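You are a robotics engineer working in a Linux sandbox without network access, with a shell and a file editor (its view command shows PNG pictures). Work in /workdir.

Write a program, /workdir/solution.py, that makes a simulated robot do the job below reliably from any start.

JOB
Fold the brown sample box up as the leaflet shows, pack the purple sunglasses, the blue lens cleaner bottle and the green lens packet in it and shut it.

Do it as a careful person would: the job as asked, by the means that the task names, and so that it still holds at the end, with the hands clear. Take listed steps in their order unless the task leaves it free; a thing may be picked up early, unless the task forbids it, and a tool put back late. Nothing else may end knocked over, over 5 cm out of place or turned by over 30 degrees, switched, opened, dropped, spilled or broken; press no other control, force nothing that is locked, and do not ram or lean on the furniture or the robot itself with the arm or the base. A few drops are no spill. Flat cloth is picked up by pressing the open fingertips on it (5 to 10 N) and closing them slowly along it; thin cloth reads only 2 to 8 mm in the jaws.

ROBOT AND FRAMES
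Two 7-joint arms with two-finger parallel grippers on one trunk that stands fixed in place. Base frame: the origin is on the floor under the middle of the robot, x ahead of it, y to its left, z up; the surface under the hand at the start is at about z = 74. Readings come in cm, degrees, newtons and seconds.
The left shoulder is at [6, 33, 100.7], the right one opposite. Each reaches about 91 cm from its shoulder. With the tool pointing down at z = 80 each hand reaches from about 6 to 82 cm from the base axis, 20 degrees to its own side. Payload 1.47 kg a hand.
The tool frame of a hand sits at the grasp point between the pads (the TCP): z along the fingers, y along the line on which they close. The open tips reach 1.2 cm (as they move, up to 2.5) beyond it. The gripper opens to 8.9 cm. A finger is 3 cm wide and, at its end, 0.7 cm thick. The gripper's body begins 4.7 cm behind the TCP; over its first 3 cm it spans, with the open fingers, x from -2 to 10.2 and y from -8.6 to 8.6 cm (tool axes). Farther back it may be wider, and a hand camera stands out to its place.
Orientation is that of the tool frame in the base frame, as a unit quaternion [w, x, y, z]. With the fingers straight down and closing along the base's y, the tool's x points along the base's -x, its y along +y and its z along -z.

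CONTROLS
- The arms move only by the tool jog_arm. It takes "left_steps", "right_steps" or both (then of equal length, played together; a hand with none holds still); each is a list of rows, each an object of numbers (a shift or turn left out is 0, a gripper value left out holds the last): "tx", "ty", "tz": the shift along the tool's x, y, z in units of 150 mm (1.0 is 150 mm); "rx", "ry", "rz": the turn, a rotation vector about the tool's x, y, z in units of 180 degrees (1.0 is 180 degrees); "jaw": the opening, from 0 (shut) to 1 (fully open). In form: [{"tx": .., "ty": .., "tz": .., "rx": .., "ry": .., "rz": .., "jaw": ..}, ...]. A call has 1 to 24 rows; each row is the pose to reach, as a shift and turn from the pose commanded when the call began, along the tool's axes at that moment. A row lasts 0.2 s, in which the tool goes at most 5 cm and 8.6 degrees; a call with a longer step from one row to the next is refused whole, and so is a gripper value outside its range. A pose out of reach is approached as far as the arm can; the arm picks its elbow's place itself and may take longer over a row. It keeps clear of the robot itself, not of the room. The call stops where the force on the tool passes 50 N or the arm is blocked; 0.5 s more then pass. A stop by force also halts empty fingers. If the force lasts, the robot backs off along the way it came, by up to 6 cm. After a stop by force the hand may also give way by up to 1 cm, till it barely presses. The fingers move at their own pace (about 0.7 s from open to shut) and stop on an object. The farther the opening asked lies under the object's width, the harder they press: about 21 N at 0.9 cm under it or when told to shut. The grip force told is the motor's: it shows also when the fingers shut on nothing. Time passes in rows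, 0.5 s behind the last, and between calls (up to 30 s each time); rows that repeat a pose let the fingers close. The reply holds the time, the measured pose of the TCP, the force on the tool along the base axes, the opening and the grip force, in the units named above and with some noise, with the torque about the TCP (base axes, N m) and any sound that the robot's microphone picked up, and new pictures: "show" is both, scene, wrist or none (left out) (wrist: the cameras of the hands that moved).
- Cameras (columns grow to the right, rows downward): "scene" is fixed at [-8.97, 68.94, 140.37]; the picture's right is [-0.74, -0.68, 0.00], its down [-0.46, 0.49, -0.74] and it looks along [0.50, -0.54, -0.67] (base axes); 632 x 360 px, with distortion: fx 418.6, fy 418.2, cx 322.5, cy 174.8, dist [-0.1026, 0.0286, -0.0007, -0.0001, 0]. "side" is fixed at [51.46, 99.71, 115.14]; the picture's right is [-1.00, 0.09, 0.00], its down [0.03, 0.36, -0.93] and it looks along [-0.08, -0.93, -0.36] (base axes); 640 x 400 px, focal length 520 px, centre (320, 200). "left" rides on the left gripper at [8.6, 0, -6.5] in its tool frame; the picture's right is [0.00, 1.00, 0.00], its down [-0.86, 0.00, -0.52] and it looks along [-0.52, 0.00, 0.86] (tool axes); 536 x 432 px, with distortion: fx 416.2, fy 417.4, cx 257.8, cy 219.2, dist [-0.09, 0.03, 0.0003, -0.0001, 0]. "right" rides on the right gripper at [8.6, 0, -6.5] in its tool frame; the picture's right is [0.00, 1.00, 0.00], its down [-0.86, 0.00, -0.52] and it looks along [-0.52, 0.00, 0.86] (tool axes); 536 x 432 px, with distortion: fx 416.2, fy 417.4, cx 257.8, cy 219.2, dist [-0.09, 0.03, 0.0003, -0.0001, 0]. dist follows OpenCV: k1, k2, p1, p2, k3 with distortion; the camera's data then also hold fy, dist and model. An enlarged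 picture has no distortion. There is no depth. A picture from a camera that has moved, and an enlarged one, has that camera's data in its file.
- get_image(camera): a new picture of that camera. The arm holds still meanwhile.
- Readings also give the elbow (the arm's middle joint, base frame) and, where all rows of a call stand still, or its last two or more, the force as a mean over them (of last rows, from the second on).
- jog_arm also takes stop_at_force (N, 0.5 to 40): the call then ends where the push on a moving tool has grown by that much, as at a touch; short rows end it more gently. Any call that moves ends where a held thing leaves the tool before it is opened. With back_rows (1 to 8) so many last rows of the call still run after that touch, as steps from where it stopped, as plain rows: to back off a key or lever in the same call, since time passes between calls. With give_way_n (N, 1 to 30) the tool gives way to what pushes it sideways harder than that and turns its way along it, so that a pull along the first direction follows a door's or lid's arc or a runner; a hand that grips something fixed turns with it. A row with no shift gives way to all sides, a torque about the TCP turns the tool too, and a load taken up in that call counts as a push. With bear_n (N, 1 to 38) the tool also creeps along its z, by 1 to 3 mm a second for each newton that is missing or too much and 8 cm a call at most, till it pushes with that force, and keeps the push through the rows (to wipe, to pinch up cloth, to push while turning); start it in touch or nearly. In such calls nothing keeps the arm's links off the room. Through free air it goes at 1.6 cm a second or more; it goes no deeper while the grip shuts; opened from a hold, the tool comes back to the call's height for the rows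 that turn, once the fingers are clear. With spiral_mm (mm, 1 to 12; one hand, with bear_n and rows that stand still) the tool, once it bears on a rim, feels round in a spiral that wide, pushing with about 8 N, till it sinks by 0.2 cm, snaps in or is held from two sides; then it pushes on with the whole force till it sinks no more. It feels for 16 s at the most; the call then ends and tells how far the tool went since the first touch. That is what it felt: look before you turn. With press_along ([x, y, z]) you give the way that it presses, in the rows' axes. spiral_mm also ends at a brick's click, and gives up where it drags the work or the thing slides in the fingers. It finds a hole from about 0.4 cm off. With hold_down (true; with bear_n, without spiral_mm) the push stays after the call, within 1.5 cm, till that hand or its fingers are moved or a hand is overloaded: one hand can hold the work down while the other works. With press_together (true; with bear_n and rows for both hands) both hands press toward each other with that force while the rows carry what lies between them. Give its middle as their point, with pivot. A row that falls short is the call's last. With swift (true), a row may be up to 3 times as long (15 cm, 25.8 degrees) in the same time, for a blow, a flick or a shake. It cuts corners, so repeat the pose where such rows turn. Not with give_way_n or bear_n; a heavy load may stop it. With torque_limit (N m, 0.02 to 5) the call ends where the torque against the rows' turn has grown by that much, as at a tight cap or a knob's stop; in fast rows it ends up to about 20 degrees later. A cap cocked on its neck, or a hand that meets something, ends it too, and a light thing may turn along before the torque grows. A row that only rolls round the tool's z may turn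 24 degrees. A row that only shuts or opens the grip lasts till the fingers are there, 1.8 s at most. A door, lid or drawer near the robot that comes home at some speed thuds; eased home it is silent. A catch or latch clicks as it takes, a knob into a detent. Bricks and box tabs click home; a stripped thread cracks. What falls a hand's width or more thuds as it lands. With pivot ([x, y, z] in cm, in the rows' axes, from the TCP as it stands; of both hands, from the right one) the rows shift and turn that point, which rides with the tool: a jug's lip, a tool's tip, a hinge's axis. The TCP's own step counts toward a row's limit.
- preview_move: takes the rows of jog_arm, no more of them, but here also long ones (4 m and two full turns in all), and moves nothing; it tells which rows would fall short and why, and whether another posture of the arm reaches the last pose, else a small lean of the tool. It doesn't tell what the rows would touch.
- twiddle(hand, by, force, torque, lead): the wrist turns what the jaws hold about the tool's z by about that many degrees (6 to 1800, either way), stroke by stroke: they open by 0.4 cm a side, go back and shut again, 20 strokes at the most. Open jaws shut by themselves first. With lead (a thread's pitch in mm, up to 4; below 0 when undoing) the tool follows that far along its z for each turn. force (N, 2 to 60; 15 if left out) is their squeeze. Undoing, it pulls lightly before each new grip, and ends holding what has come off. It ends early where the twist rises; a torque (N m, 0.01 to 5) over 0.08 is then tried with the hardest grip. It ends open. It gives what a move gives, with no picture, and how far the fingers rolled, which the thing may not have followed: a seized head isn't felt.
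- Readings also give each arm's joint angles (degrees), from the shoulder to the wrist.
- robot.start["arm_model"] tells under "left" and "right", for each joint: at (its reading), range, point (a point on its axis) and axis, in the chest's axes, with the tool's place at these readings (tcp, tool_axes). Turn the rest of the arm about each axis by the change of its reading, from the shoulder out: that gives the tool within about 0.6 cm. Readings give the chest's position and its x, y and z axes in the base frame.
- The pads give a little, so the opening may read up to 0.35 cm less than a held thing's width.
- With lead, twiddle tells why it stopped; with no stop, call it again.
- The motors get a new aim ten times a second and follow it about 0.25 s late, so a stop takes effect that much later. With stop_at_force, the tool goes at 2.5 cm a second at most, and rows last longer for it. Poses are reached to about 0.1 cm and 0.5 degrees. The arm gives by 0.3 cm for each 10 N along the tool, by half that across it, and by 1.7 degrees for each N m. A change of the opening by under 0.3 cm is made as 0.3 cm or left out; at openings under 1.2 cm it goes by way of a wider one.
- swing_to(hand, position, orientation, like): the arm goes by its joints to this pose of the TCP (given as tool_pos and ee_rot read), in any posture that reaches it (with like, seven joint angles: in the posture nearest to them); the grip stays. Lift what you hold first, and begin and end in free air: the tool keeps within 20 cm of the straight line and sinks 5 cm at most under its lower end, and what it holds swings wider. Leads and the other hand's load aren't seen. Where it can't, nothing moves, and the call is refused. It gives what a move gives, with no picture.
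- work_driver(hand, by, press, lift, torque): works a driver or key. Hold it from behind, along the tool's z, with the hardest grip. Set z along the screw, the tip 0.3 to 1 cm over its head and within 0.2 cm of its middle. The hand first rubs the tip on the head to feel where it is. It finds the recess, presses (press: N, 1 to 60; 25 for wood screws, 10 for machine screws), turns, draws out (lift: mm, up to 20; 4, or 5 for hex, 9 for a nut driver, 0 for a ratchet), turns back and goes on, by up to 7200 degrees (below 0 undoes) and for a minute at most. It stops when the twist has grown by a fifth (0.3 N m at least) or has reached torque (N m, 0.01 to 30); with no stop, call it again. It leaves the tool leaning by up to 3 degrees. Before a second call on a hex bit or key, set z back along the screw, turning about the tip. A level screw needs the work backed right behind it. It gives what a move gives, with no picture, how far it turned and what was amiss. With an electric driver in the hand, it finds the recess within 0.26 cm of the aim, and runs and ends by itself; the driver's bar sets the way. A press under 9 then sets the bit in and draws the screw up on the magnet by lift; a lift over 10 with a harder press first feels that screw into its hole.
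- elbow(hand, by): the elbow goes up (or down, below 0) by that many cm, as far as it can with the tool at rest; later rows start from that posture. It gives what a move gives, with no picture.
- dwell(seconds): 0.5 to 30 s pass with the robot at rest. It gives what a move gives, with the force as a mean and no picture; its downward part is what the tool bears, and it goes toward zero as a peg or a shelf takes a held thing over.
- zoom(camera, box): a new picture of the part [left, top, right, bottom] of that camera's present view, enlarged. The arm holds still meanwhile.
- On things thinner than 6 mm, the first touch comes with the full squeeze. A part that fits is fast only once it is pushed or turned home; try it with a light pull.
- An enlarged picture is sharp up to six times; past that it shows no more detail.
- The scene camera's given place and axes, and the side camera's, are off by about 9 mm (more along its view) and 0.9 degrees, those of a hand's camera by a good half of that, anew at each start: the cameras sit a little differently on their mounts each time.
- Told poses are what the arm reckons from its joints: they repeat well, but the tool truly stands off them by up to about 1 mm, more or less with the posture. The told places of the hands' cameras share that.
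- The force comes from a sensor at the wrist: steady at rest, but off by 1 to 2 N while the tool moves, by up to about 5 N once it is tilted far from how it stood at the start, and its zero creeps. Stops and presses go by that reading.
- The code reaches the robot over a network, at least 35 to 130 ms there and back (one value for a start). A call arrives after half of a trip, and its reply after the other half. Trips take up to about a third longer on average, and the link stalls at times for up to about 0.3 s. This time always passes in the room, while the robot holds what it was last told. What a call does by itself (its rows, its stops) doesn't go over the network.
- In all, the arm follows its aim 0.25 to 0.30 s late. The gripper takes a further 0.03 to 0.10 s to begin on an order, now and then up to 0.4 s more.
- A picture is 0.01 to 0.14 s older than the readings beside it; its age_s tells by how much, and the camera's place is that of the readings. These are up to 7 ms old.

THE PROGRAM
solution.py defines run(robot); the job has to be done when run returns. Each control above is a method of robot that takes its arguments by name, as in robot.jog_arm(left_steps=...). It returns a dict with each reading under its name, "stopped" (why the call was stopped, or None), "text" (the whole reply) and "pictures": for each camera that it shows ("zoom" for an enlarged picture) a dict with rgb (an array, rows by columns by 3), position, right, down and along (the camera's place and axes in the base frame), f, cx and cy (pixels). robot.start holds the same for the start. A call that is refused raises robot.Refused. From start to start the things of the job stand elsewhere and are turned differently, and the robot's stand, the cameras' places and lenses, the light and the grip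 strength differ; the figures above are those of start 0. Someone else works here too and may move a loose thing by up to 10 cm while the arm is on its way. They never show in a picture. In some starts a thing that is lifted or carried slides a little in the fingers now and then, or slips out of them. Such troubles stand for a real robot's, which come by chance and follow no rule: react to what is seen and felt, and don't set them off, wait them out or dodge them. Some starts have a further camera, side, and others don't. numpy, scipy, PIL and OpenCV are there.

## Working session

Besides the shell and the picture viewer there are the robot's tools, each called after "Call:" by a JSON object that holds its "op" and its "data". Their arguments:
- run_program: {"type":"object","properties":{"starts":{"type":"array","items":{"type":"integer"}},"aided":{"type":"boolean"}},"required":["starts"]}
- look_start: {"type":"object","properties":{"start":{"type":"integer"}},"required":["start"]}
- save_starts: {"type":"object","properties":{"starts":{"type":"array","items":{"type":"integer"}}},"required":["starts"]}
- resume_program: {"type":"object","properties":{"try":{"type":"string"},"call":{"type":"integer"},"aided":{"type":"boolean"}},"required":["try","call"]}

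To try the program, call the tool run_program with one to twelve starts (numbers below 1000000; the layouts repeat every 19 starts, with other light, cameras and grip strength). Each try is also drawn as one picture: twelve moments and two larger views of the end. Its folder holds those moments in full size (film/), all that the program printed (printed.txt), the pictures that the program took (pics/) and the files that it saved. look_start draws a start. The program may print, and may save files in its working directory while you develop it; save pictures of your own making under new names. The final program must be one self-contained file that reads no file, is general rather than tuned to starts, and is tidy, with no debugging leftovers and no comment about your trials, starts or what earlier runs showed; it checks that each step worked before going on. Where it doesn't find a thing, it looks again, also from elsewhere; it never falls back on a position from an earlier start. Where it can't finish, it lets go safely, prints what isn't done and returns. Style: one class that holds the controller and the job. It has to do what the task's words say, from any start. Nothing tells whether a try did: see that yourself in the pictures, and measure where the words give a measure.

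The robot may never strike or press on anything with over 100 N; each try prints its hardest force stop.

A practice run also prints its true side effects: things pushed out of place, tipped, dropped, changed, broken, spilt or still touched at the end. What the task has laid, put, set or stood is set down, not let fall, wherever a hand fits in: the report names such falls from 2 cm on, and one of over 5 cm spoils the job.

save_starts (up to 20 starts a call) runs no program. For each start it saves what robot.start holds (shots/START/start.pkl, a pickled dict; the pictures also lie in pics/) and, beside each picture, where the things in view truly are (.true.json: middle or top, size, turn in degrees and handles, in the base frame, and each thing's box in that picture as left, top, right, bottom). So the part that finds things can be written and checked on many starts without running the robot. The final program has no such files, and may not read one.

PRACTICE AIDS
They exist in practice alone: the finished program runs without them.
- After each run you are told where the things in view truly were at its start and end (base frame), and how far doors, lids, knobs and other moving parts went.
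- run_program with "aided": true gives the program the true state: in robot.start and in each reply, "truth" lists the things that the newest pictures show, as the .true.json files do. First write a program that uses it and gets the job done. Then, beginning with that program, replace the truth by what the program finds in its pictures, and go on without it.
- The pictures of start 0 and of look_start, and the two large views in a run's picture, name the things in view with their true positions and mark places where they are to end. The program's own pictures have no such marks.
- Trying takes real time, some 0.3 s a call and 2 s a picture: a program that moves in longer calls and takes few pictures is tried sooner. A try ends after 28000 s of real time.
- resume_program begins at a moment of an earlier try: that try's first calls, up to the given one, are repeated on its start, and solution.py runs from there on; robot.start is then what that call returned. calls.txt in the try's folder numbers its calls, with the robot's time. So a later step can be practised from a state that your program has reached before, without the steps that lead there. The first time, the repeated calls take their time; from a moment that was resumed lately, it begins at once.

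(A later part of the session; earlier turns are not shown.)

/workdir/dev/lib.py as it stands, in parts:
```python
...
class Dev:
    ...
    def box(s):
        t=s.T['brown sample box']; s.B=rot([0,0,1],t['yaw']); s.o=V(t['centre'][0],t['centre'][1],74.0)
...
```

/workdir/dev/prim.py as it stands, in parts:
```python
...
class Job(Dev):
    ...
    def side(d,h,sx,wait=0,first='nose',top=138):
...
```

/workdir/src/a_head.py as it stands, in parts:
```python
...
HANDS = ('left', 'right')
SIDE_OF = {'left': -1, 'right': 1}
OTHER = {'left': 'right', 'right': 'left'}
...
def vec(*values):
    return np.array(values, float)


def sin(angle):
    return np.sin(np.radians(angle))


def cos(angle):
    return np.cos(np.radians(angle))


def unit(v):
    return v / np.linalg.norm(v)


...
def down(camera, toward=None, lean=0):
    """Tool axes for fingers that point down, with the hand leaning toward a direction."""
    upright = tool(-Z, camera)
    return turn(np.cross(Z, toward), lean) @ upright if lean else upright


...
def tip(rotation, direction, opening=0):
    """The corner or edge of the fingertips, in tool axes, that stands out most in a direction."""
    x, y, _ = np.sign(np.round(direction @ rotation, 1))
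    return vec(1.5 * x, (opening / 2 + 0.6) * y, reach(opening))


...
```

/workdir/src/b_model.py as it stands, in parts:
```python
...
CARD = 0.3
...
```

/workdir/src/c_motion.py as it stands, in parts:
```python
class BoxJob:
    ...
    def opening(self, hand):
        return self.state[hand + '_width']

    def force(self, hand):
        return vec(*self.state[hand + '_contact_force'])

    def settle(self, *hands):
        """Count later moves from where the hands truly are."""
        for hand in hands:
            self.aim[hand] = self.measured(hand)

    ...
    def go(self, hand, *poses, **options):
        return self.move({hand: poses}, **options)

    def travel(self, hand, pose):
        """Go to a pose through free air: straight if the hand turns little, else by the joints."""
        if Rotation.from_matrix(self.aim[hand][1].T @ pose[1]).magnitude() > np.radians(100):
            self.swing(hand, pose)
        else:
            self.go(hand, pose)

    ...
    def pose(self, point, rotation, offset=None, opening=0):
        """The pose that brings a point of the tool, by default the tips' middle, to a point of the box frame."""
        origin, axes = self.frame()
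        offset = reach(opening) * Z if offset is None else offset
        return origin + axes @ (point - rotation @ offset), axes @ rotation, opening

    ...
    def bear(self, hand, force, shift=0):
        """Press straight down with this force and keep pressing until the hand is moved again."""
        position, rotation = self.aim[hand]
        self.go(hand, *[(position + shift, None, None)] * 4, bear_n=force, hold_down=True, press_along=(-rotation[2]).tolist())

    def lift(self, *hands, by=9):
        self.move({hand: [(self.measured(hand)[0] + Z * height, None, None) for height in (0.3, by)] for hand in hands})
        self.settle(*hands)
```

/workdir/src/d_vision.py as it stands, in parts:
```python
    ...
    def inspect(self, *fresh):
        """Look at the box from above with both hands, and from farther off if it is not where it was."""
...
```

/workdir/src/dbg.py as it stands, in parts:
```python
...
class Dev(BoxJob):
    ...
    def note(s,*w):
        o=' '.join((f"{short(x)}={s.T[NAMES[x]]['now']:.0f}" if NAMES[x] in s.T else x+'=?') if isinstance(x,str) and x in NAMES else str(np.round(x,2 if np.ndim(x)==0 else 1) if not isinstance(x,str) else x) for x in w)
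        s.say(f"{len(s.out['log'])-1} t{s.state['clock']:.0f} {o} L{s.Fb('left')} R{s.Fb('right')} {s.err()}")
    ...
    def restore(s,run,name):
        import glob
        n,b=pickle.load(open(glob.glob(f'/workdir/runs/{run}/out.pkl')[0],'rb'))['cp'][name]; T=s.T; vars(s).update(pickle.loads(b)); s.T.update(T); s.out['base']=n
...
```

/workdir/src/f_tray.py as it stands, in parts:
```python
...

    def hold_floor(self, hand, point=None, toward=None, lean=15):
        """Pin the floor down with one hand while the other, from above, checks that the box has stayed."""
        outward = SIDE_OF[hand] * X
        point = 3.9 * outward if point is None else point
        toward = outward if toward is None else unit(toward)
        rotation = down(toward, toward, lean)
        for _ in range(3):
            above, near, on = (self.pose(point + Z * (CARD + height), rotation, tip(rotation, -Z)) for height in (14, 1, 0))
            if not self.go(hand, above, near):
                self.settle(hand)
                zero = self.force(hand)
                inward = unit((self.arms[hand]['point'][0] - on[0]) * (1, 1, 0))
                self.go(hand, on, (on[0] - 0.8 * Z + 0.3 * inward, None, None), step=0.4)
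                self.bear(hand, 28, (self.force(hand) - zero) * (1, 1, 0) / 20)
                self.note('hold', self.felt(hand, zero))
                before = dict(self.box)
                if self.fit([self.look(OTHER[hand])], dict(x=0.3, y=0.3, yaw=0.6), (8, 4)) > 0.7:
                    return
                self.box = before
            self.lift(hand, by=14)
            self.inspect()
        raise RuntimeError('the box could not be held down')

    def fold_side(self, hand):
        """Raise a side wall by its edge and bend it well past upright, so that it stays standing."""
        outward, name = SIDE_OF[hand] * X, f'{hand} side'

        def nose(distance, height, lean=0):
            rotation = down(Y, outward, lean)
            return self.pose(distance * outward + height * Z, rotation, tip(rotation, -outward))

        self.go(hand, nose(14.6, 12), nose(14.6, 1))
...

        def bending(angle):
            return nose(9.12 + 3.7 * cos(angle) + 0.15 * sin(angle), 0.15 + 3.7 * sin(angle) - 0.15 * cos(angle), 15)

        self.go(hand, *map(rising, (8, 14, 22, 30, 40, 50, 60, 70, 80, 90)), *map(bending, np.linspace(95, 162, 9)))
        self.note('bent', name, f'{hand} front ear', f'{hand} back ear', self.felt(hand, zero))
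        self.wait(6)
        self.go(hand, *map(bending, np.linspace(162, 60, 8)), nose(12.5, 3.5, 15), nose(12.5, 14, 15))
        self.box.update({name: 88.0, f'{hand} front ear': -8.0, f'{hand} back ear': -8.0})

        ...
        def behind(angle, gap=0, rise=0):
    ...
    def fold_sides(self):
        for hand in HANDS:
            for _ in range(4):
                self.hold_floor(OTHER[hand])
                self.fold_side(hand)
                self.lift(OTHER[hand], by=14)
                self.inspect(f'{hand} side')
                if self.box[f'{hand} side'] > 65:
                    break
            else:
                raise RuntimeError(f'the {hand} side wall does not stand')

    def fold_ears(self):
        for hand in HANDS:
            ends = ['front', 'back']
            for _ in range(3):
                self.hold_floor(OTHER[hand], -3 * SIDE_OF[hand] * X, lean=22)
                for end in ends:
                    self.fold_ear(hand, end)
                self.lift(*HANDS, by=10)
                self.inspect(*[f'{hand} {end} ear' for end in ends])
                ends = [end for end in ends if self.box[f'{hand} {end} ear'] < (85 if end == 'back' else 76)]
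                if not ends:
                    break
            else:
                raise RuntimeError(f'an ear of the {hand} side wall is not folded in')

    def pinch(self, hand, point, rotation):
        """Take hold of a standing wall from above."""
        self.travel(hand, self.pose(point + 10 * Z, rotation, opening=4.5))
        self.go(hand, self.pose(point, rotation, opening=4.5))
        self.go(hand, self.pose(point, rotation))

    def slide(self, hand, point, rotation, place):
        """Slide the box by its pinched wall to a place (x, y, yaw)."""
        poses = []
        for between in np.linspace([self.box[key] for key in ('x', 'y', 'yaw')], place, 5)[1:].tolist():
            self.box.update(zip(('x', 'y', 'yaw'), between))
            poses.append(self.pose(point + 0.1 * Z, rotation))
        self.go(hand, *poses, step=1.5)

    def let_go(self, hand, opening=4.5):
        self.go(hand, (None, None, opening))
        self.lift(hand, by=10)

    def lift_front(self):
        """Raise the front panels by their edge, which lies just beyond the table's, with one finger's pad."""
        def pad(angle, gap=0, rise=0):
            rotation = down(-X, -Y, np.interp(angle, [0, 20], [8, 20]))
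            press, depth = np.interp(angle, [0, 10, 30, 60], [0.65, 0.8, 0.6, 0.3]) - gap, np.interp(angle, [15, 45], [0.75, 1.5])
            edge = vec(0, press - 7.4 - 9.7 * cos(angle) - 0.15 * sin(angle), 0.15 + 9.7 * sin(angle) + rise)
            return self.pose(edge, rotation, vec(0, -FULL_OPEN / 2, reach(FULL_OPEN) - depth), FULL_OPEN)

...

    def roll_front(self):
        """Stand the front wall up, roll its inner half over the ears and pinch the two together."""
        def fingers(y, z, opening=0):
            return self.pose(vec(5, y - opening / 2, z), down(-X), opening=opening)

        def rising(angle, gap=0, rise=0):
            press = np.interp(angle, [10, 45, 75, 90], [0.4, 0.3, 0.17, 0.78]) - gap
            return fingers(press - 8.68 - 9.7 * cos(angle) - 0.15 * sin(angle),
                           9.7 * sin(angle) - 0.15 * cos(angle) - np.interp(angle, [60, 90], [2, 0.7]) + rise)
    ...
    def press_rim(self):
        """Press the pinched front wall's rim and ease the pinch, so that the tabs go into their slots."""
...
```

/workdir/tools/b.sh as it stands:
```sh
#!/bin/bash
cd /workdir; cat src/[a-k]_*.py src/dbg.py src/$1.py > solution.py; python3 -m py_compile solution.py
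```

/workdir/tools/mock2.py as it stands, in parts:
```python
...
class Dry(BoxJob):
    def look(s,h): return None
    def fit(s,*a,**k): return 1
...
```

```bash
cd /workdir; cat runs/042*/log.txt | cut -c1-200
```

```text
  fit#1 1.00 e(0.01,-0.02,-0.0) ls=90/87 lfe=81/82 lbe=97/94 rs=89/88 rfe=84/83 rbe=96/95
13 t260 hold [ 0.4 -6.3 30.9] L[ 1 -7 30] R[0 0 0] e(0.01,-0.02,-0.0)
  fit#2 0.99 e(0.02,0.00,0.0) 
18 t268 set 0.17 front=0 rim=0 inner=-0 L[ 1 -5 27] R[ 2 -4  0] e(-0.08,0.00,0.0)
19 t271 rising front=11 rim=8 inner=7 L[ 0 -4 26] R[ 1 -4  0] e(-0.08,0.00,0.0)
20 t272 rising front=22 rim=13 inner=12 L[ 0 -4 27] R[ 1 -5  1] e(-0.08,0.00,0.0)
21 t274 risen front=76 rim=8 inner=6 L[ 0 -5 30] R[ 0 -1  1] e(-0.18,0.00,0.0)
  fit#4 1.00 e(-0.06,0.05,0.1) front=41/40 ls=87/85 lfe=83/82 lbe=96/94 rs=86/86 rfe=84/83 rbe=97/95
31 t296 hold [-0.3 -6.7 28.6] L[ 0 -7 28] R[0 0 0] e(-0.06,0.05,0.1)
  fit#5 1.00 e(0.01,0.05,0.0) 
35 t305 risen front=89 rim=5 inner=4 ls=83 lfe=90 rs=84 rfe=90 L[ 0 -6 28] R[ 0 -1  0] e(-0.09,0.05,0.0)
36 t307 tipped front=91 rim=59 inner=14 ls=84 lfe=97 rs=84 rfe=96 L[ 0 -5 28] R[1 0 4] e(-0.09,0.05,0.0)
38 t310 low front=88 rim=97 inner=14 ls=90 lfe=91 rs=90 rfe=91 L[ 0 -5 27] R[0 1 4] e(-0.09,0.05,0.0)
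39 t311 low front=89 rim=98 inner=29 ls=90 lfe=91 rs=90 rfe=91 L[ 0 -5 27] R[ 2 -2  8] e(-0.09,0.05,0.0)
40 t313 low front=89 rim=97 inner=60 ls=90 lfe=90 rs=90 rfe=90 L[ 0 -5 27] R[ 4 -2 13] e(-0.09,0.05,0.0)
42 t315 pinch front=89 rim=96 inner=62 ls=90 lfe=90 rs=90 rfe=90 1.76 L[ 0 -5 27] R[ 1  1 11] e(-0.09,0.05,0.0)
46 t324 ease 0 front=89 rim=95 inner=64 L[-1 -6 20] R[-1  1  0] e(-0.09,0.05,0.0)
47 t325 ease 0 front=89 rim=95 inner=64 L[ 1 -5 19] R[0 1 0] e(-0.09,0.05,0.0)
48 t327 ease 0 front=89 rim=96 inner=63 L[ 1 -5 20] R[0 1 0] e(-0.09,0.05,0.0)
49 t328 ease 0 front=89 rim=96 inner=63 L[ 1 -5 19] R[0 1 0] e(-0.09,0.05,0.0)
  fit#7 1.00 e(0.02,-0.02,-0.1) front=45/50 lbe=96/94 rbe=96/95
CHECKPOINT fold_front 163
```

```bash
cd /workdir
cat > src/t4.py <<'E'
def main(d):
    d.restore('042_start3','fold_front'); self=d; d.settle(*HANDS); d.clicks=0
    def fingers(y, z, opening=0):
        return self.pose(vec(5, y - opening / 2, z), down(-X), opening=opening)
    def tipping(angle):
        return fingers(4.5 * sin(angle) - 8 - 0.15 * cos(angle), 4.68 + 4.5 * cos(angle) + 0.15 * sin(angle))
    def lowering(angle):
        r=np.interp(angle,[10,55],[3.3,3.9])
        y = -6.75 + r * cos(angle) + 0.15 * sin(angle)
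        return fingers(y, 4.65 - r * sin(angle) + 0.15 * cos(angle), 7.55 + y + np.interp(angle, [0, 30, 60], [0.6, 0.3, 0]))
    names = ('front', 'rim', 'inner', 'right side', 'right front ear')
    self.go('right', *map(tipping, (8, 15, 22, 30, 40, 50, 60, 70, 78)))
    self.go('right', *[fingers(-3.55, 5.75, opening) for opening in (1.2, 2.4, 3.6, 4.8, 4.8)])
    for part in ((0, 10, 20, 30), (40, 50), (58, 64)):
        self.go('right', *map(lowering, part))
        self.note('low', *names, self.opening('right'))
    for w,z in ((2.3,1.3),(1.9,1.45),(1.5,1.6),(1.2,1.7),(0,1.7)):
        self.go('right',*[fingers(max(w,1)-7.55,z,w or 1)[:2]+(w,)]*2)
        self.note('shut',w, *names, self.opening('right'),self.clicks)
    self.lift('left'); self.press_rim(); self.let_go('right',3.6); self.note('end',*names)
E
tools/b.sh t4; sed -n 139,141p runs/042_start3/calls.txt
```

```text
139 301.5 s jog_arm
140 304.7 s jog_arm
141 307.1 s jog_arm
```

Call:
{"op": "resume_program", "data": {"try": "runs/042_start3", "call": 140, "aided": true}}

```text
start 3: the program ran to its end; ended at 333 s after 17 calls; force stops 0; side effects: none; picture: runs/043_start3/film.png
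truly, at the start (base frame, cm): brown sample box middle [49.2, 25.2, 74.1], turned -111.0 degrees; purple sunglasses middle [54.6, -5.0, 76.3], turned -58.0 degrees; brown sample box inside top [49.3, 25.1, 74.3], turned -111.0 degrees; blue lens cleaner bottle middle [45.1, -5.5, 75.6], turned -54.0 degrees; green lens packet middle [49.5, -12.8, 75.4], turned -63.0 degrees; goods tray middle [50.4, -7.5, 74.5], turned -58.0 degrees; purple sunglasses inner arm middle [55.3, -4.1, 75.2], turned to -0.0 degrees (shut 0.0, open 86.0); purple sunglasses outer arm middle [55.6, -4.7, 74.8], turned to 0.6 degrees (shut 0.0, open 86.0); brown sample box right side middle [45.2, 14.5, 74.1], turned to 0.0 degrees (shut 90.0, open 0.0); brown sample box right front ear middle [35.9, 18.0, 74.1], turned to -0.0 degrees (shut 90.0, open 0.0); brown sample box front wall middle [40.1, 28.6, 74.1], turned to -0.0 degrees (shut 90.0, open 0.0); brown sample box wall top middle [37.7, 29.5, 74.1], turned to -0.0 degrees (shut 90.0, open 0.0); brown sample box inner wall middle [35.3, 30.4, 74.1], turned to 0.0 degrees (shut 90.0, open 0.0); brown sample box right back ear middle [54.2, 11.1, 74.1], turned to 0.0 degrees (shut 90.0, open 0.0); brown sample box back wall middle [58.2, 21.8, 74.1], turned to -0.0 degrees (shut 90.0, open 0.0); brown sample box left side middle [53.2, 35.9, 74.1], turned to 0.0 degrees (shut 90.0, open 0.0)
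truly, at the end (base frame, cm): brown sample box middle [45.6, 23.6, 74.2], turned -90.0 degrees; purple sunglasses middle [54.6, -5.0, 76.3], turned -58.0 degrees; brown sample box inside top [45.7, 23.6, 74.3], turned -90.0 degrees; blue lens cleaner bottle middle [45.1, -5.5, 75.6], turned -54.0 degrees; green lens packet middle [49.5, -12.8, 75.4], turned -63.0 degrees; brown sample box wall top middle [38.5, 23.6, 78.7], turned to 89.8 degrees (shut 90.0, open 0.0); brown sample box right front ear middle [38.5, 17.3, 76.4], turned to 89.6 degrees (shut 90.0, open 0.0); brown sample box left side middle [45.6, 32.7, 76.4], turned to 90.0 degrees (shut 90.0, open 0.0); brown sample box inner wall middle [38.9, 23.6, 76.4], turned to 89.3 degrees (shut 90.0, open 0.0); brown sample box front wall middle [38.1, 23.6, 76.4], turned to 89.3 degrees (shut 90.0, open 0.0); brown sample box right side middle [45.5, 14.4, 76.4], turned to 89.8 degrees (shut 90.0, open 0.0); brown sample box left front ear middle [38.5, 29.9, 76.4], turned to 89.6 degrees (shut 90.0, open 0.0); brown sample box left back ear middle [52.5, 30.1, 76.4], turned to 94.3 degrees (shut 90.0, open 0.0); brown sample box right back ear middle [52.4, 16.9, 76.4], turned to 94.9 degrees (shut 90.0, open 0.0); brown sample box back wall middle [55.3, 23.5, 74.2], turned to -0.0 degrees (shut 90.0, open 0.0); brown sample box left lid wing middle [64.7, 33.9, 74.2], turned to 0.1 degrees (shut 90.0, open 0.0)
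truly, parts that move: purple sunglasses inner arm turns from 0 (shut) to 86 (open) degrees: -0 at the start, -0 to -0 on the way, -0 at the end; purple sunglasses outer arm turns from 0 (shut) to 86 (open) degrees: 0.6 at the start, 0.6 to 0.6 on the way, 0.6 at the end; brown sample box right side turns from 90 (shut) to 0 (open) degrees: 0 at the start, 0 to 90.3 on the way, 89.8 at the end; brown sample box right front ear turns from 90 (shut) to 0 (open) degrees: -0 at the start, -0 to 97.2 on the way, 89.6 at the end; brown sample box front wall turns from 90 (shut) to 0 (open) degrees: -0 at the start, -0 to 91 on the way, 89.3 at the end; brown sample box wall top turns from 90 (shut) to 0 (open) degrees: -0 at the start, -0 to 98.1 on the way, 89.8 at the end; brown sample box inner wall turns from 90 (shut) to 0 (open) degrees: 0 at the start, 0 to 109 on the way, 89.3 at the end; brown sample box right back ear turns from 90 (shut) to 0 (open) degrees: 0 at the start, 0 to 95 on the way, 94.9 at the end
```

```bash
cd /workdir; cat runs/043*/log.txt | cut -c1-200
```

```text
3 t310 low front=89 rim=98 inner=14 rs=90 rfe=92 4.28 L[ 0 -5 27] R[0 1 4] e(0.02,0.08,-0.1)
4 t312 low front=90 rim=98 inner=34 rs=90 rfe=92 3.4 L[ 0 -5 27] R[ 1 -2  7] e(0.02,0.08,-0.1)
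5 t313 low front=90 rim=98 inner=50 rs=90 rfe=91 2.56 L[ 0 -4 27] R[ 2 -3  9] e(0.02,0.08,-0.1)
6 t314 shut 2.3 front=89 rim=96 inner=62 rs=90 rfe=90 2.16 0 L[ 0 -4 27] R[ 1 -2  4] e(0.02,0.08,-0.1)
7 t316 shut 1.9 front=89 rim=96 inner=62 rs=90 rfe=90 2.16 0 L[ 0 -5 27] R[-1  3 -1] e(0.02,0.08,-0.1)
8 t317 shut 1.5 front=88 rim=89 inner=73 rs=90 rfe=90 2.0 0 L[ 0 -5 27] R[-1  5 -2] e(0.02,0.08,-0.1)
9 t318 shut 1.2 front=88 rim=83 inner=82 rs=90 rfe=90 1.8 0 L[ 1 -5 28] R[-3  6 -4] e(0.02,0.08,-0.1)
10 t319 shut 0 front=89 rim=78 inner=90 rs=90 rfe=90 1.64 0 L[ 1 -5 28] R[-3  7 -5] e(0.02,0.08,-0.1)
   !! 14 heard: click, click
14 t329 ease 2 front=91 rim=90 inner=89 L[ 3 -2 17] R[ 0  0 -1] e(-0.08,0.18,-0.1)
17 t333 end front=89 rim=90 inner=89 rs=90 rfe=90 L[0 0 0] R[0 0 0] e(-0.08,0.08,-0.1)
```

```bash
cd /workdir
python3 - <<'E'
s=open('src/f_tray.py').read()
a=s.index("    def hold_floor("); b=s.index("    def fold_side(")
s=s[:a]+'''    def pin(self, hand, point, toward, lean):
        """Press the floor down at a point, with no push to the side. Returns whether the way was free."""
        rotation = down(toward, toward, lean)
        above, near, on = (self.pose(point + Z * (CARD + height), rotation, tip(rotation, -Z)) for height in (12, 1, 0))
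        self.travel(hand, above)
        if self.go(hand, near):
            return False
        self.settle(hand)
        zero = self.force(hand)
        inward = unit((self.arms[hand]['point'][0] - on[0]) * (1, 1, 0))
        self.go(hand, on, (on[0] - 0.8 * Z + 0.3 * inward, None, None), step=0.4)
        self.bear(hand, 28, (self.force(hand) - zero) * (1, 1, 0) / 20)
        return True

    def hold_floor(self, hand, point, toward=None, lean=22):
        """Pin the floor down with one hand while the other, from above, checks that the box has stayed."""
        for _ in range(3):
            before = dict(self.box)
            if (self.pin(hand, point, SIDE_OF[hand] * X if toward is None else toward, lean)
                    and self.fit([self.look(OTHER[hand])], dict(x=0.3, y=0.3, yaw=0.6), (8, 4)) > 0.7):
                return
            self.box = before
            self.lift(hand, by=14)
            self.inspect()
        raise RuntimeError('the box could not be held down')

'''+s[b:]
s=s.replace("self.hold_floor(OTHER[hand])\n","self.hold_floor(OTHER[hand], -3.9 * SIDE_OF[hand] * X, lean=15)\n")
s=s.replace("self.hold_floor(OTHER[hand], -3 * SIDE_OF[hand] * X, lean=22)","self.hold_floor(OTHER[hand], -3 * SIDE_OF[hand] * X)")
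s=s.replace("f'{hand} front ear': -8.0, f'{hand} back ear': -8.0","f'{hand} front ear': -18.0, f'{hand} back ear': -18.0")
a=s.index("    def roll_front(")
s=s[:a]+'''    def astride(self, y, z, opening=0):
        """The right hand over the front wall, with the pad that is nearer to the lid at this place."""
        return self.pose(vec(5, y - opening / 2, z), down(-X), opening=opening)

    def roll_front(self):
        """Stand the front wall up and roll its inner half over the ears, till its tabs meet the floor."""
        def rising(angle, gap=0, rise=0):
            press = np.interp(angle, [10, 45, 75, 90], [0.4, 0.3, 0.17, 0.78]) - gap
            return self.astride(press - 8.68 - 9.7 * cos(angle) - 0.15 * sin(angle),
                                9.7 * sin(angle) - 0.15 * cos(angle) - np.interp(angle, [60, 90], [2, 0.7]) + rise)

        def tipping(angle):
            return self.astride(4.5 * sin(angle) - 8 - 0.15 * cos(angle), 4.68 + 4.5 * cos(angle) + 0.15 * sin(angle))

        def lowering(angle):
            radius = np.interp(angle, [10, 55], [3.3, 3.9])
            y = radius * cos(angle) + 0.15 * sin(angle) - 6.75
            return self.astride(y, 4.65 - radius * sin(angle) + 0.15 * cos(angle), 7.55 + y + max(0.6 - angle / 100, 0))

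        names = ('front', 'rim', 'inner', 'right side', 'left front ear', 'right front ear')
        first = self.box['front'] - 4
        self.travel('right', rising(first, 2, 10))
        self.go('right', rising(first, 2), *map(rising, np.linspace(first, 75, 6)), *map(rising, (80, 85, 90)))
        self.note('risen', *names)
        self.go('right', *map(tipping, (8, 15, 22, 30, 40, 50, 60, 70, 78)),
                *[self.astride(-3.55, 5.75, opening) for opening in (1.2, 2.4, 3.6, 4.8, 4.8)])
        self.note('tipped', *names)
        self.go('right', *map(lowering, (0, 10, 20, 30, 40, 50, 58, 64, 64)))
        self.note('low', *names)

    def close_front(self):
        """Pinch the two walls together while rising, which eases the tabs over the floor."""
        for _ in range(3):
            self.go('right', *[self.astride(gap - 7.7, z, gap)[:2] + (gap - 0.5,)
                               for gap, z in ((2.5, 1.2), (2.3, 1.35), (2.0, 1.5), (1.7, 1.65))], step=0.15)
            self.go('right', *[self.astride(-6.6, z, 1.1)[:2] + (0,) for z in (1.8, 2.3, 2.3, 1.9)], step=0.15)
            self.note('shut', 'front', 'rim', 'inner', self.opening('right'))
            if self.opening('right') < 1.25:
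                return
            self.go('right', *[self.astride(-5.1, z, 2.5) for z in (1.9, 1.9, 1.1)])

    def press_rim(self):
        """Press the pinched front wall's rim and ease the pinch, so that the tabs click into their slots."""
        rotation, clicks = down(Y, -X, 50), self.clicks
        above = self.pose(vec(-15, -3, 10), rotation)
        rim = [self.pose(vec(x, -6.9, z), rotation, tip(rotation, -Z))
               for x, z in ((-11, 7), (-7, 5.8), (-7, 4.7), (-7, 4.4), (-7, 4.1))]
        self.go('left', above, *rim[:2])
        self.settle('left')
        self.go('left', *rim[2:], step=0.2)
        for opening in (1.3, 1.6, 0, 1.3):
            self.go('right', *[(None, None, opening)] * 3)
            self.note('ease', self.clicks, 'front', 'rim', 'inner')
            if self.clicks >= clicks + 2:
                break
        self.go('left', *rim[1::-1], above)

    def fold_front(self):
        place, wall = vec(self.table_edge + 15.6, self.work[1], -90), vec(9.12, 0, 2)
        grip = vec(-3.5, 4.5, 0), unit(vec(-1, 1, 0)), 30
        for _ in range(4):
            if abs(self.box['x'] - place[0]) > 0.4 or abs(self.box['y'] - place[1]) > 3 or abs(self.box['yaw'] + 90) > 2.5:
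                self.pinch('right', wall, down(Y))
                self.slide('right', wall, down(Y), place)
                self.let_go('right')
                self.inspect()
            self.hold_floor('left', *grip)
            self.lift_front()
            self.lift('left', by=14)
            self.inspect('front')
            if self.box['front'] > 22:
                break
        else:
            raise RuntimeError('the front wall could not be raised')
        self.hold_floor('left', *grip)
        self.roll_front()
        clicks = self.clicks
        for again in range(3):
            if again:
                self.pin('left', *grip)
                self.go('right', *[self.astride(-5.1, z, 2.5) for z in (1.9, 1.9, 1.1)])
            self.close_front()
            self.lift('left')
            self.press_rim()
            if self.clicks >= clicks + 2:
                break
        self.let_go('right', 3.6)
        self.box.update({'front': 89.5, 'rim': 88, 'inner': 91, 'left side': 89.5, 'right side': 89.5,
                         'left front ear': 90, 'right front ear': 90})
        self.locked |= {'rim', 'inner', 'left side', 'right side', 'left front ear', 'right front ear'}
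        self.inspect('front')
        if self.box['front'] < 80:
            raise RuntimeError('the front wall did not lock in its slots')
        self.box['front'] = 89.5
        self.locked.add('front')

'''
s=s.replace("""            rotation = down(-X, -Y, np.interp(angle, [0, 20], [8, 20]))
""","""            rotation = down(-X, -Y, np.interp(angle, [0, 20], [8, 16]))
""").replace("edge = vec(0, press - 7.4","edge = vec(0.8, press - 7.4")
open('src/f_tray.py','w').write(s)
E
python3 tools/mock2.py '36,15;36,23.5' inspect fold_front; cut -c1-160 runs/03[1237]_*/printed.txt; grep -o '"centre": [^]]*]' runs/037*/pics/*true.json | head -2
```

```text
== 36,15 82 calls 153 s
   press_rim:863<fold_front:899 gap (1.8, 'f', 'cam')
   press_rim:871<fold_front:899 gap (1.8, 'f', 'cam')
== 36,23.5 82 calls 153 s
   lift_front:806<fold_front:883 ped ('right', (2.8, 'w3', 'ped'))
   lift_front:808<fold_front:883 ped ('right', (2.7, 'w3', 'ped'))
   lift_front:813<fold_front:883 ped ('right', (2.1, 'w3', 'ped'))
   travel:321<roll_front:837 ped ('right', (2.1, 'cam', 'ped'))
   roll_front:838<fold_front:891 ped ('right', (2.2, 'cam', 'ped'))
   press_rim:863<fold_front:899 gap (1.8, 'f', 'cam')
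   press_rim:871<fold_front:899 gap (1.8, 'f', 'cam')
hold [ 1. -6. 23.] [-1. -4. 28.]  box=0.0,0.0,0.1 y-91.0 t0
158 6s [-0.3  0.3 -0.1]  88.9 163.5 box=0.0,0.0,0.1 y-91.0 t0
free [0.2 0.4 0. ]  88.9 96.6 box=0.0,0.0,0.1 y-91.0 t0
pinch [-0.  1. -0.] [-0.  0.  1.]  0.0 0.0 0.1 0.0 None box=0.0,0.0,0.2 y-91.0 t0 
lift [-0.  1. -0.] [-0.  0.  0.]  -1.2 -0.3 0.1 0.0 None box=-0.0,-3.0,6.2 y-91.0 t0 
down [-1.  1. -2.] [-0.  0.  6.]  -1.2 8.9 3.7 0.0 0.0 box=-0.0,0.1,0.4 y-91.0 t2 
93 [-0.  2. -1.] [ 1. -1.  9.]  85.3 9.2 2.6 0.0 0.0 box=-0.1,-0.0,0.3 y-91.0 t1 
free [-0.  1.  0.] [1. 0. 6.]  41.4 6.7 1.5 0.0 0.0 box=-0.0,0.1,0.2 y-91.0 t0 
hold [ 2. -1. 15.] [ 6. -5. 29.]  box=-0.1,0.1,0.1 y-91.0 t0
swept [-4.  1.  4.] [ 4. -3. 28.]  41.1 60.5 4.1 0.0 0.0 box=0.0,0.0,0.1 y-91.0 t0 
pinched [-5.  1.  4.] [ 5. -3. 28.]  37.9 62.1 2.7 0.0 0.0 box=0.0,0.0,0.1 y-91.0 t0 
60 [-1.  1. -0.] [ 4. -3. 27.]  40.5 28.4 1.2 0.0 0.0 box=0.0,0.0,0.1 y-91.0 t0 
105 [-1.  1. -1.] [ 4. -3. 27.]  40.5 28.4 1.2 0.0 0.0 box=0.0,0.0,0.1 y-91.0 t0 
120 [-1.  0. -0.] [ 4. -3. 27.]  40.5 28.4 1.2 0.0 0.0 box=0.0,0.0,0.1 y-91.0 t0 
free [-1.  0. -0.] [ 4. -3. 28.]  40.5 28.4 1.2 0.0 0.0 box=0.0,0.0,0.1 y-91.0 t0 
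swept [-0.  1. -0.] [ 4. -3. 28.]  83.7 5.3 1.5 None 0.0 box=0.0,0.0,0.1 y-91.0 t0 8.01 
pinched [-2.  2.  2.] [ 5. -3. 28.]  85.1 3.8 0.1 None 0.0 box=0.0,0.0,0.1 y-91.0 t0 0.29 
60 [-2.  3.  2.] [ 4. -3. 28.]  85.9 2.9 59.5 None 0.0 box=0.0,0.0,0.1 y-91.0 t0 0.31 
118 [-2.  2.  3.] [ 4. -3. 28.]  85.7 3.2 117.4 None 0.0 box=0.0,0.0,0.1 y-91.0 t0 0.31 
free [-1.  1. -0.] [ 4. -3. 27.]  38.1 -0.4 60.1 0.0 0.0 box=0.0,0.0,0.1 y-91.0 t0 4.0 
swept [ 0.  1. -0.] [ 4. -1. 27.]  85.7 5.4 59.2 0.0 -1.1 box=-0.0,0.2,0.1 y-92.0 t0 8.01 0.0 
set [-1.  1. -0.] [ 3. -0. 26.]  84.9 5.7 59.2 0.0 -1.1 box=-0.0,0.2,0.1 y-92.0 t0 5.2 0.0 
90 [-2.  1. -1.] [ 4. -0. 26.]  85.6 5.5 85.5 0.0 -1.1 box=-0.0,0.2,0.1 y-92.0 t0 3.87 0.0 
140 [-5.  2. -0.] [ 4. -1. 26.]  84.8 5.7 132.7 0.0 -1.1 box=-0.0,0.2,0.1 y-92.0 t0 2.13 0.0 
178 [-5.  2.  0.] [ 4. -1. 27.]  84.7 5.2 172.0 0.0 -1.1 box=-0.0,0.2,0.1 y-92.0 t0 0.65 0.0 
free [-0.  1. -0.] [ 4. -1. 27.]  39.3 -0.1 100.8 0.0 -1.1 box=-0.0,0.2,0.1 y-92.0 t0 6.53 0.0 
hold [-0. -5. 30.] [-0. -1. 28.]  box=0.2,0.1,0.1 y-92.0 t0
swept [-1. -0. 28.] [-0.  2.  1.]  84.6 5.2 100.8 1.0 -1.1 box=0.0,0.0,0.1 y-92.0 t0 0.0 8.01 
pinched [-0. -0. 28.] [-1.  2.  3.]  86.2 2.5 100.8 0.7 -1.1 box=0.0,0.0,0.1 y-92.0 t0 0.0 0.29 
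60 [-1.  0. 28.] [-0.  1.  4.]  86.6 1.8 100.8 59.6 -1.1 box=0.0,0.0,0.1 y-92.0 t0 0.0 0.31 
118 [-0. -0. 28.] [2. 0. 4.]  86.0 2.6 100.8 117.6 -1.1 box=0.0,0.0,0.1 y-92.0 t0 0.0 0.31 
free [-0.  0. 27.] [ 0. -0.  2.]  38.3 -0.3 100.8 58.9 -1.1 box=0.0,0.0,0.1 y-92.0 t0 0.0 4.0 
swept [-1.  1. 28.] [-1.  2.  1.]  84.9 5.4 100.8 58.9 -1.1 box=-0.0,0.1,0.1 y-92.0 t0 0.0 8.01 
set [-1.  0. 28.] [-0.  2.  1.]  84.1 5.6 100.8 58.9 -1.1 box=-0.0,0.1,0.1 y-92.0 t0 0.0 5.15 
90 [-1.  1. 28.] [1. 3. 0.]  84.9 5.8 100.8 84.4 -1.1 box=-0.0,0.1,0.1 y-92.0 t0 0.0 3.85 
140 [-1.  0. 28.] [5. 2. 1.]  83.9 5.9 100.8 132.0 -1.1 box=-0.0,0.1,0.1 y-92.0 t0 0.0 2.13 
178 [-1.  0. 28.] [4. 2. 1.]  85.0 4.1 100.8 172.0 -1.1 box=-0.0,0.1,0.1 y-92.0 t0 0.0 0.6 
free [-1.  1. 28.] [-1.  3.  0.]  38.6 -0.2 100.8 100.6 -1.1 box=-0.0,0.1,0.1 y-91.0 t0 0.0 6.47 
hold [ 2. -4. 20.] [ 4. -3. 26.]  box=-0.2,-0.2,0.1 y-91.0 t0
swept [ 0.  2. -0.] [ 3. -2. 28.]  83.7 5.8 100.8 100.6 0.2 box=0.0,0.0,0.1 y-91.0 t0 8.01 0.0 
pinched [-1.  2.  1.] [ 2. -1. 27.]  82.8 6.7 100.8 100.2 -1.3 box=0.0,0.0,0.1 y-91.0 t0 0.29 0.0 
0.6 [-0.  2.  2.] [ 2. -1. 28.]  52.6 4.7 100.8 100.2 60.3 box=0.0,0.0,0.1 y-91.0 t0 0.31 0.0 
1 [-1.  2.  1.] [ 2. -1. 28.]  33.6 1.8 100.8 100.2 101.8 box=-0.0,0.1,0.1 y-91.0 t0 0.29 0.0 
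free [-0.  2. -0.] [ 2. -1. 27.]  38.8 1.7 100.8 100.2 49.7 box=-0.0,0.1,0.1 y-91.0 t0 4.0 0.0 
swept [-1.  5. -1.] [ 5. -1. 29.]  83.3 8.6 100.8 99.2 48.6 box=0.2,0.3,0.1 y-94.0 t0 8.09 0.0 
set [-0.  2. -0.] [ 3. -1. 28.]  83.5 7.5 100.8 98.1 48.6 box=0.1,0.2,0.1 y-93.0 t0 5.28 0.0 
90 [2. 3. 2.] [ 3. -1. 28.]  82.7 9.8 100.8 98.0 80.3 box=0.1,0.2,0.1 y-93.0 t0 3.87 0.0 
140 [0. 2. 5.] [ 3. -0. 27.]  82.2 9.5 100.8 98.1 132.8 box=0.1,0.2,0.1 y-93.0 t0 2.08 0.0 
178 [1. 2. 5.] [ 2. -1. 27.]  83.7 6.7 100.8 97.8 172.0 box=0.1,0.2,0.1 y-93.0 t0 0.6 0.0 
free [-0.  2. -0.] [ 3. -1. 28.]  33.4 -1.6 100.8 97.8 98.3 box=0.1,0.2,0.1 y-93.0 t0 6.53 0.0 
hold [-0.  1. -0.] [ 5. -3. 15.]  38.8 0.1 49.7 box=-0.1,-0.0,0.1 y-91.0 t0 
under [-0.  1.  1.] [ 4. -3. 14.]  38.8 0.1 49.7 box=-0.1,-0.0,0.1 y-91.0 t0 
up [-1.  2. -1.] [ 4. -4. 14.]  85.0 4.9 49.7 box=-0.1,-0.0,0.5 y-91.0 t3 
46 [-0.  3.  2.] [ 3. -3. 14.]  90.7 45.7 49.7 box=-0.1,-0.0,0.1 y-91.0 t0 
61 [-1.  3.  1.] [ 3. -3. 14.]  90.7 59.5 49.7 box=-0.1,-0.0,0.2 y-91.0 t0 
let go [-0.  1.  2.] [ 1. -1.  3.]  90.7 59.3 49.7 box=-0.2,-0.2,0.1 y-91.0 t0 
70 [-0.  2.  2.] [ 1. -1.  2.]  90.6 68.3 49.7 box=-0.1,-0.2,0.1 y-91.0 t0 
(-8.4, 5.85) [0. 4. 3.] [ 0. -2.  1.]  89.9 68.2 64.8 box=-0.2,-0.2,0.1 y-91.0 t0 
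(-7.6, 5.2) [0. 4. 3.] [ 0. -2.  1.]  89.9 68.0 79.6 box=-0.2,-0.2,0.1 y-91.0 t0 
(-6.8, 5.1) [0. 5. 5.] [ 0. -3. -0.]  89.6 67.5 92.4 box=-0.2,-0.2,0.1 y-91.0 t0 
(-6.1, 5.1) [0. 5. 6.] [ 1. -3. -1.]  89.6 66.9 103.6 box=-0.2,-0.2,0.1 y-91.0 t0 
76 [-0.  4.  4.] [ 0. -2. -0.]  90.5 72.3 105.7 box=-0.2,-0.2,0.1 y-91.0 t0 
80 [-1.  3.  5.] [ 0. -3. -0.]  90.2 76.7 100.1 box=-0.2,-0.2,0.1 y-91.0 t0 
84 [-1.  3.  4.] [ 1. -0.  1.]  88.9 82.9 94.0 box=-0.2,-0.2,0.1 y-91.0 t0 
out [-1.  3.  2.] [0. 0. 1.]  87.4 85.0 91.8 box=-0.1,-0.5,0.1 y-91.0 t0 
pressed [0. 1. 4.] [0. 1. 1.]  87.3 92.8 86.7 box=-0.2,-0.6,0.1 y-91.0 t0 
released [-0.  2. -0.] [0. 0. 1.]  87.3 93.0 86.6 box=-0.2,-0.6,0.1 y-91.0 t0 
end [-0.  1. -0.] [0. 0. 1.]  87.3 93.0 86.6 box=-0.2,-0.6,0.1 y-91.0 t0 grep: runs/037*/pics/*true.json: No such file or directory
```

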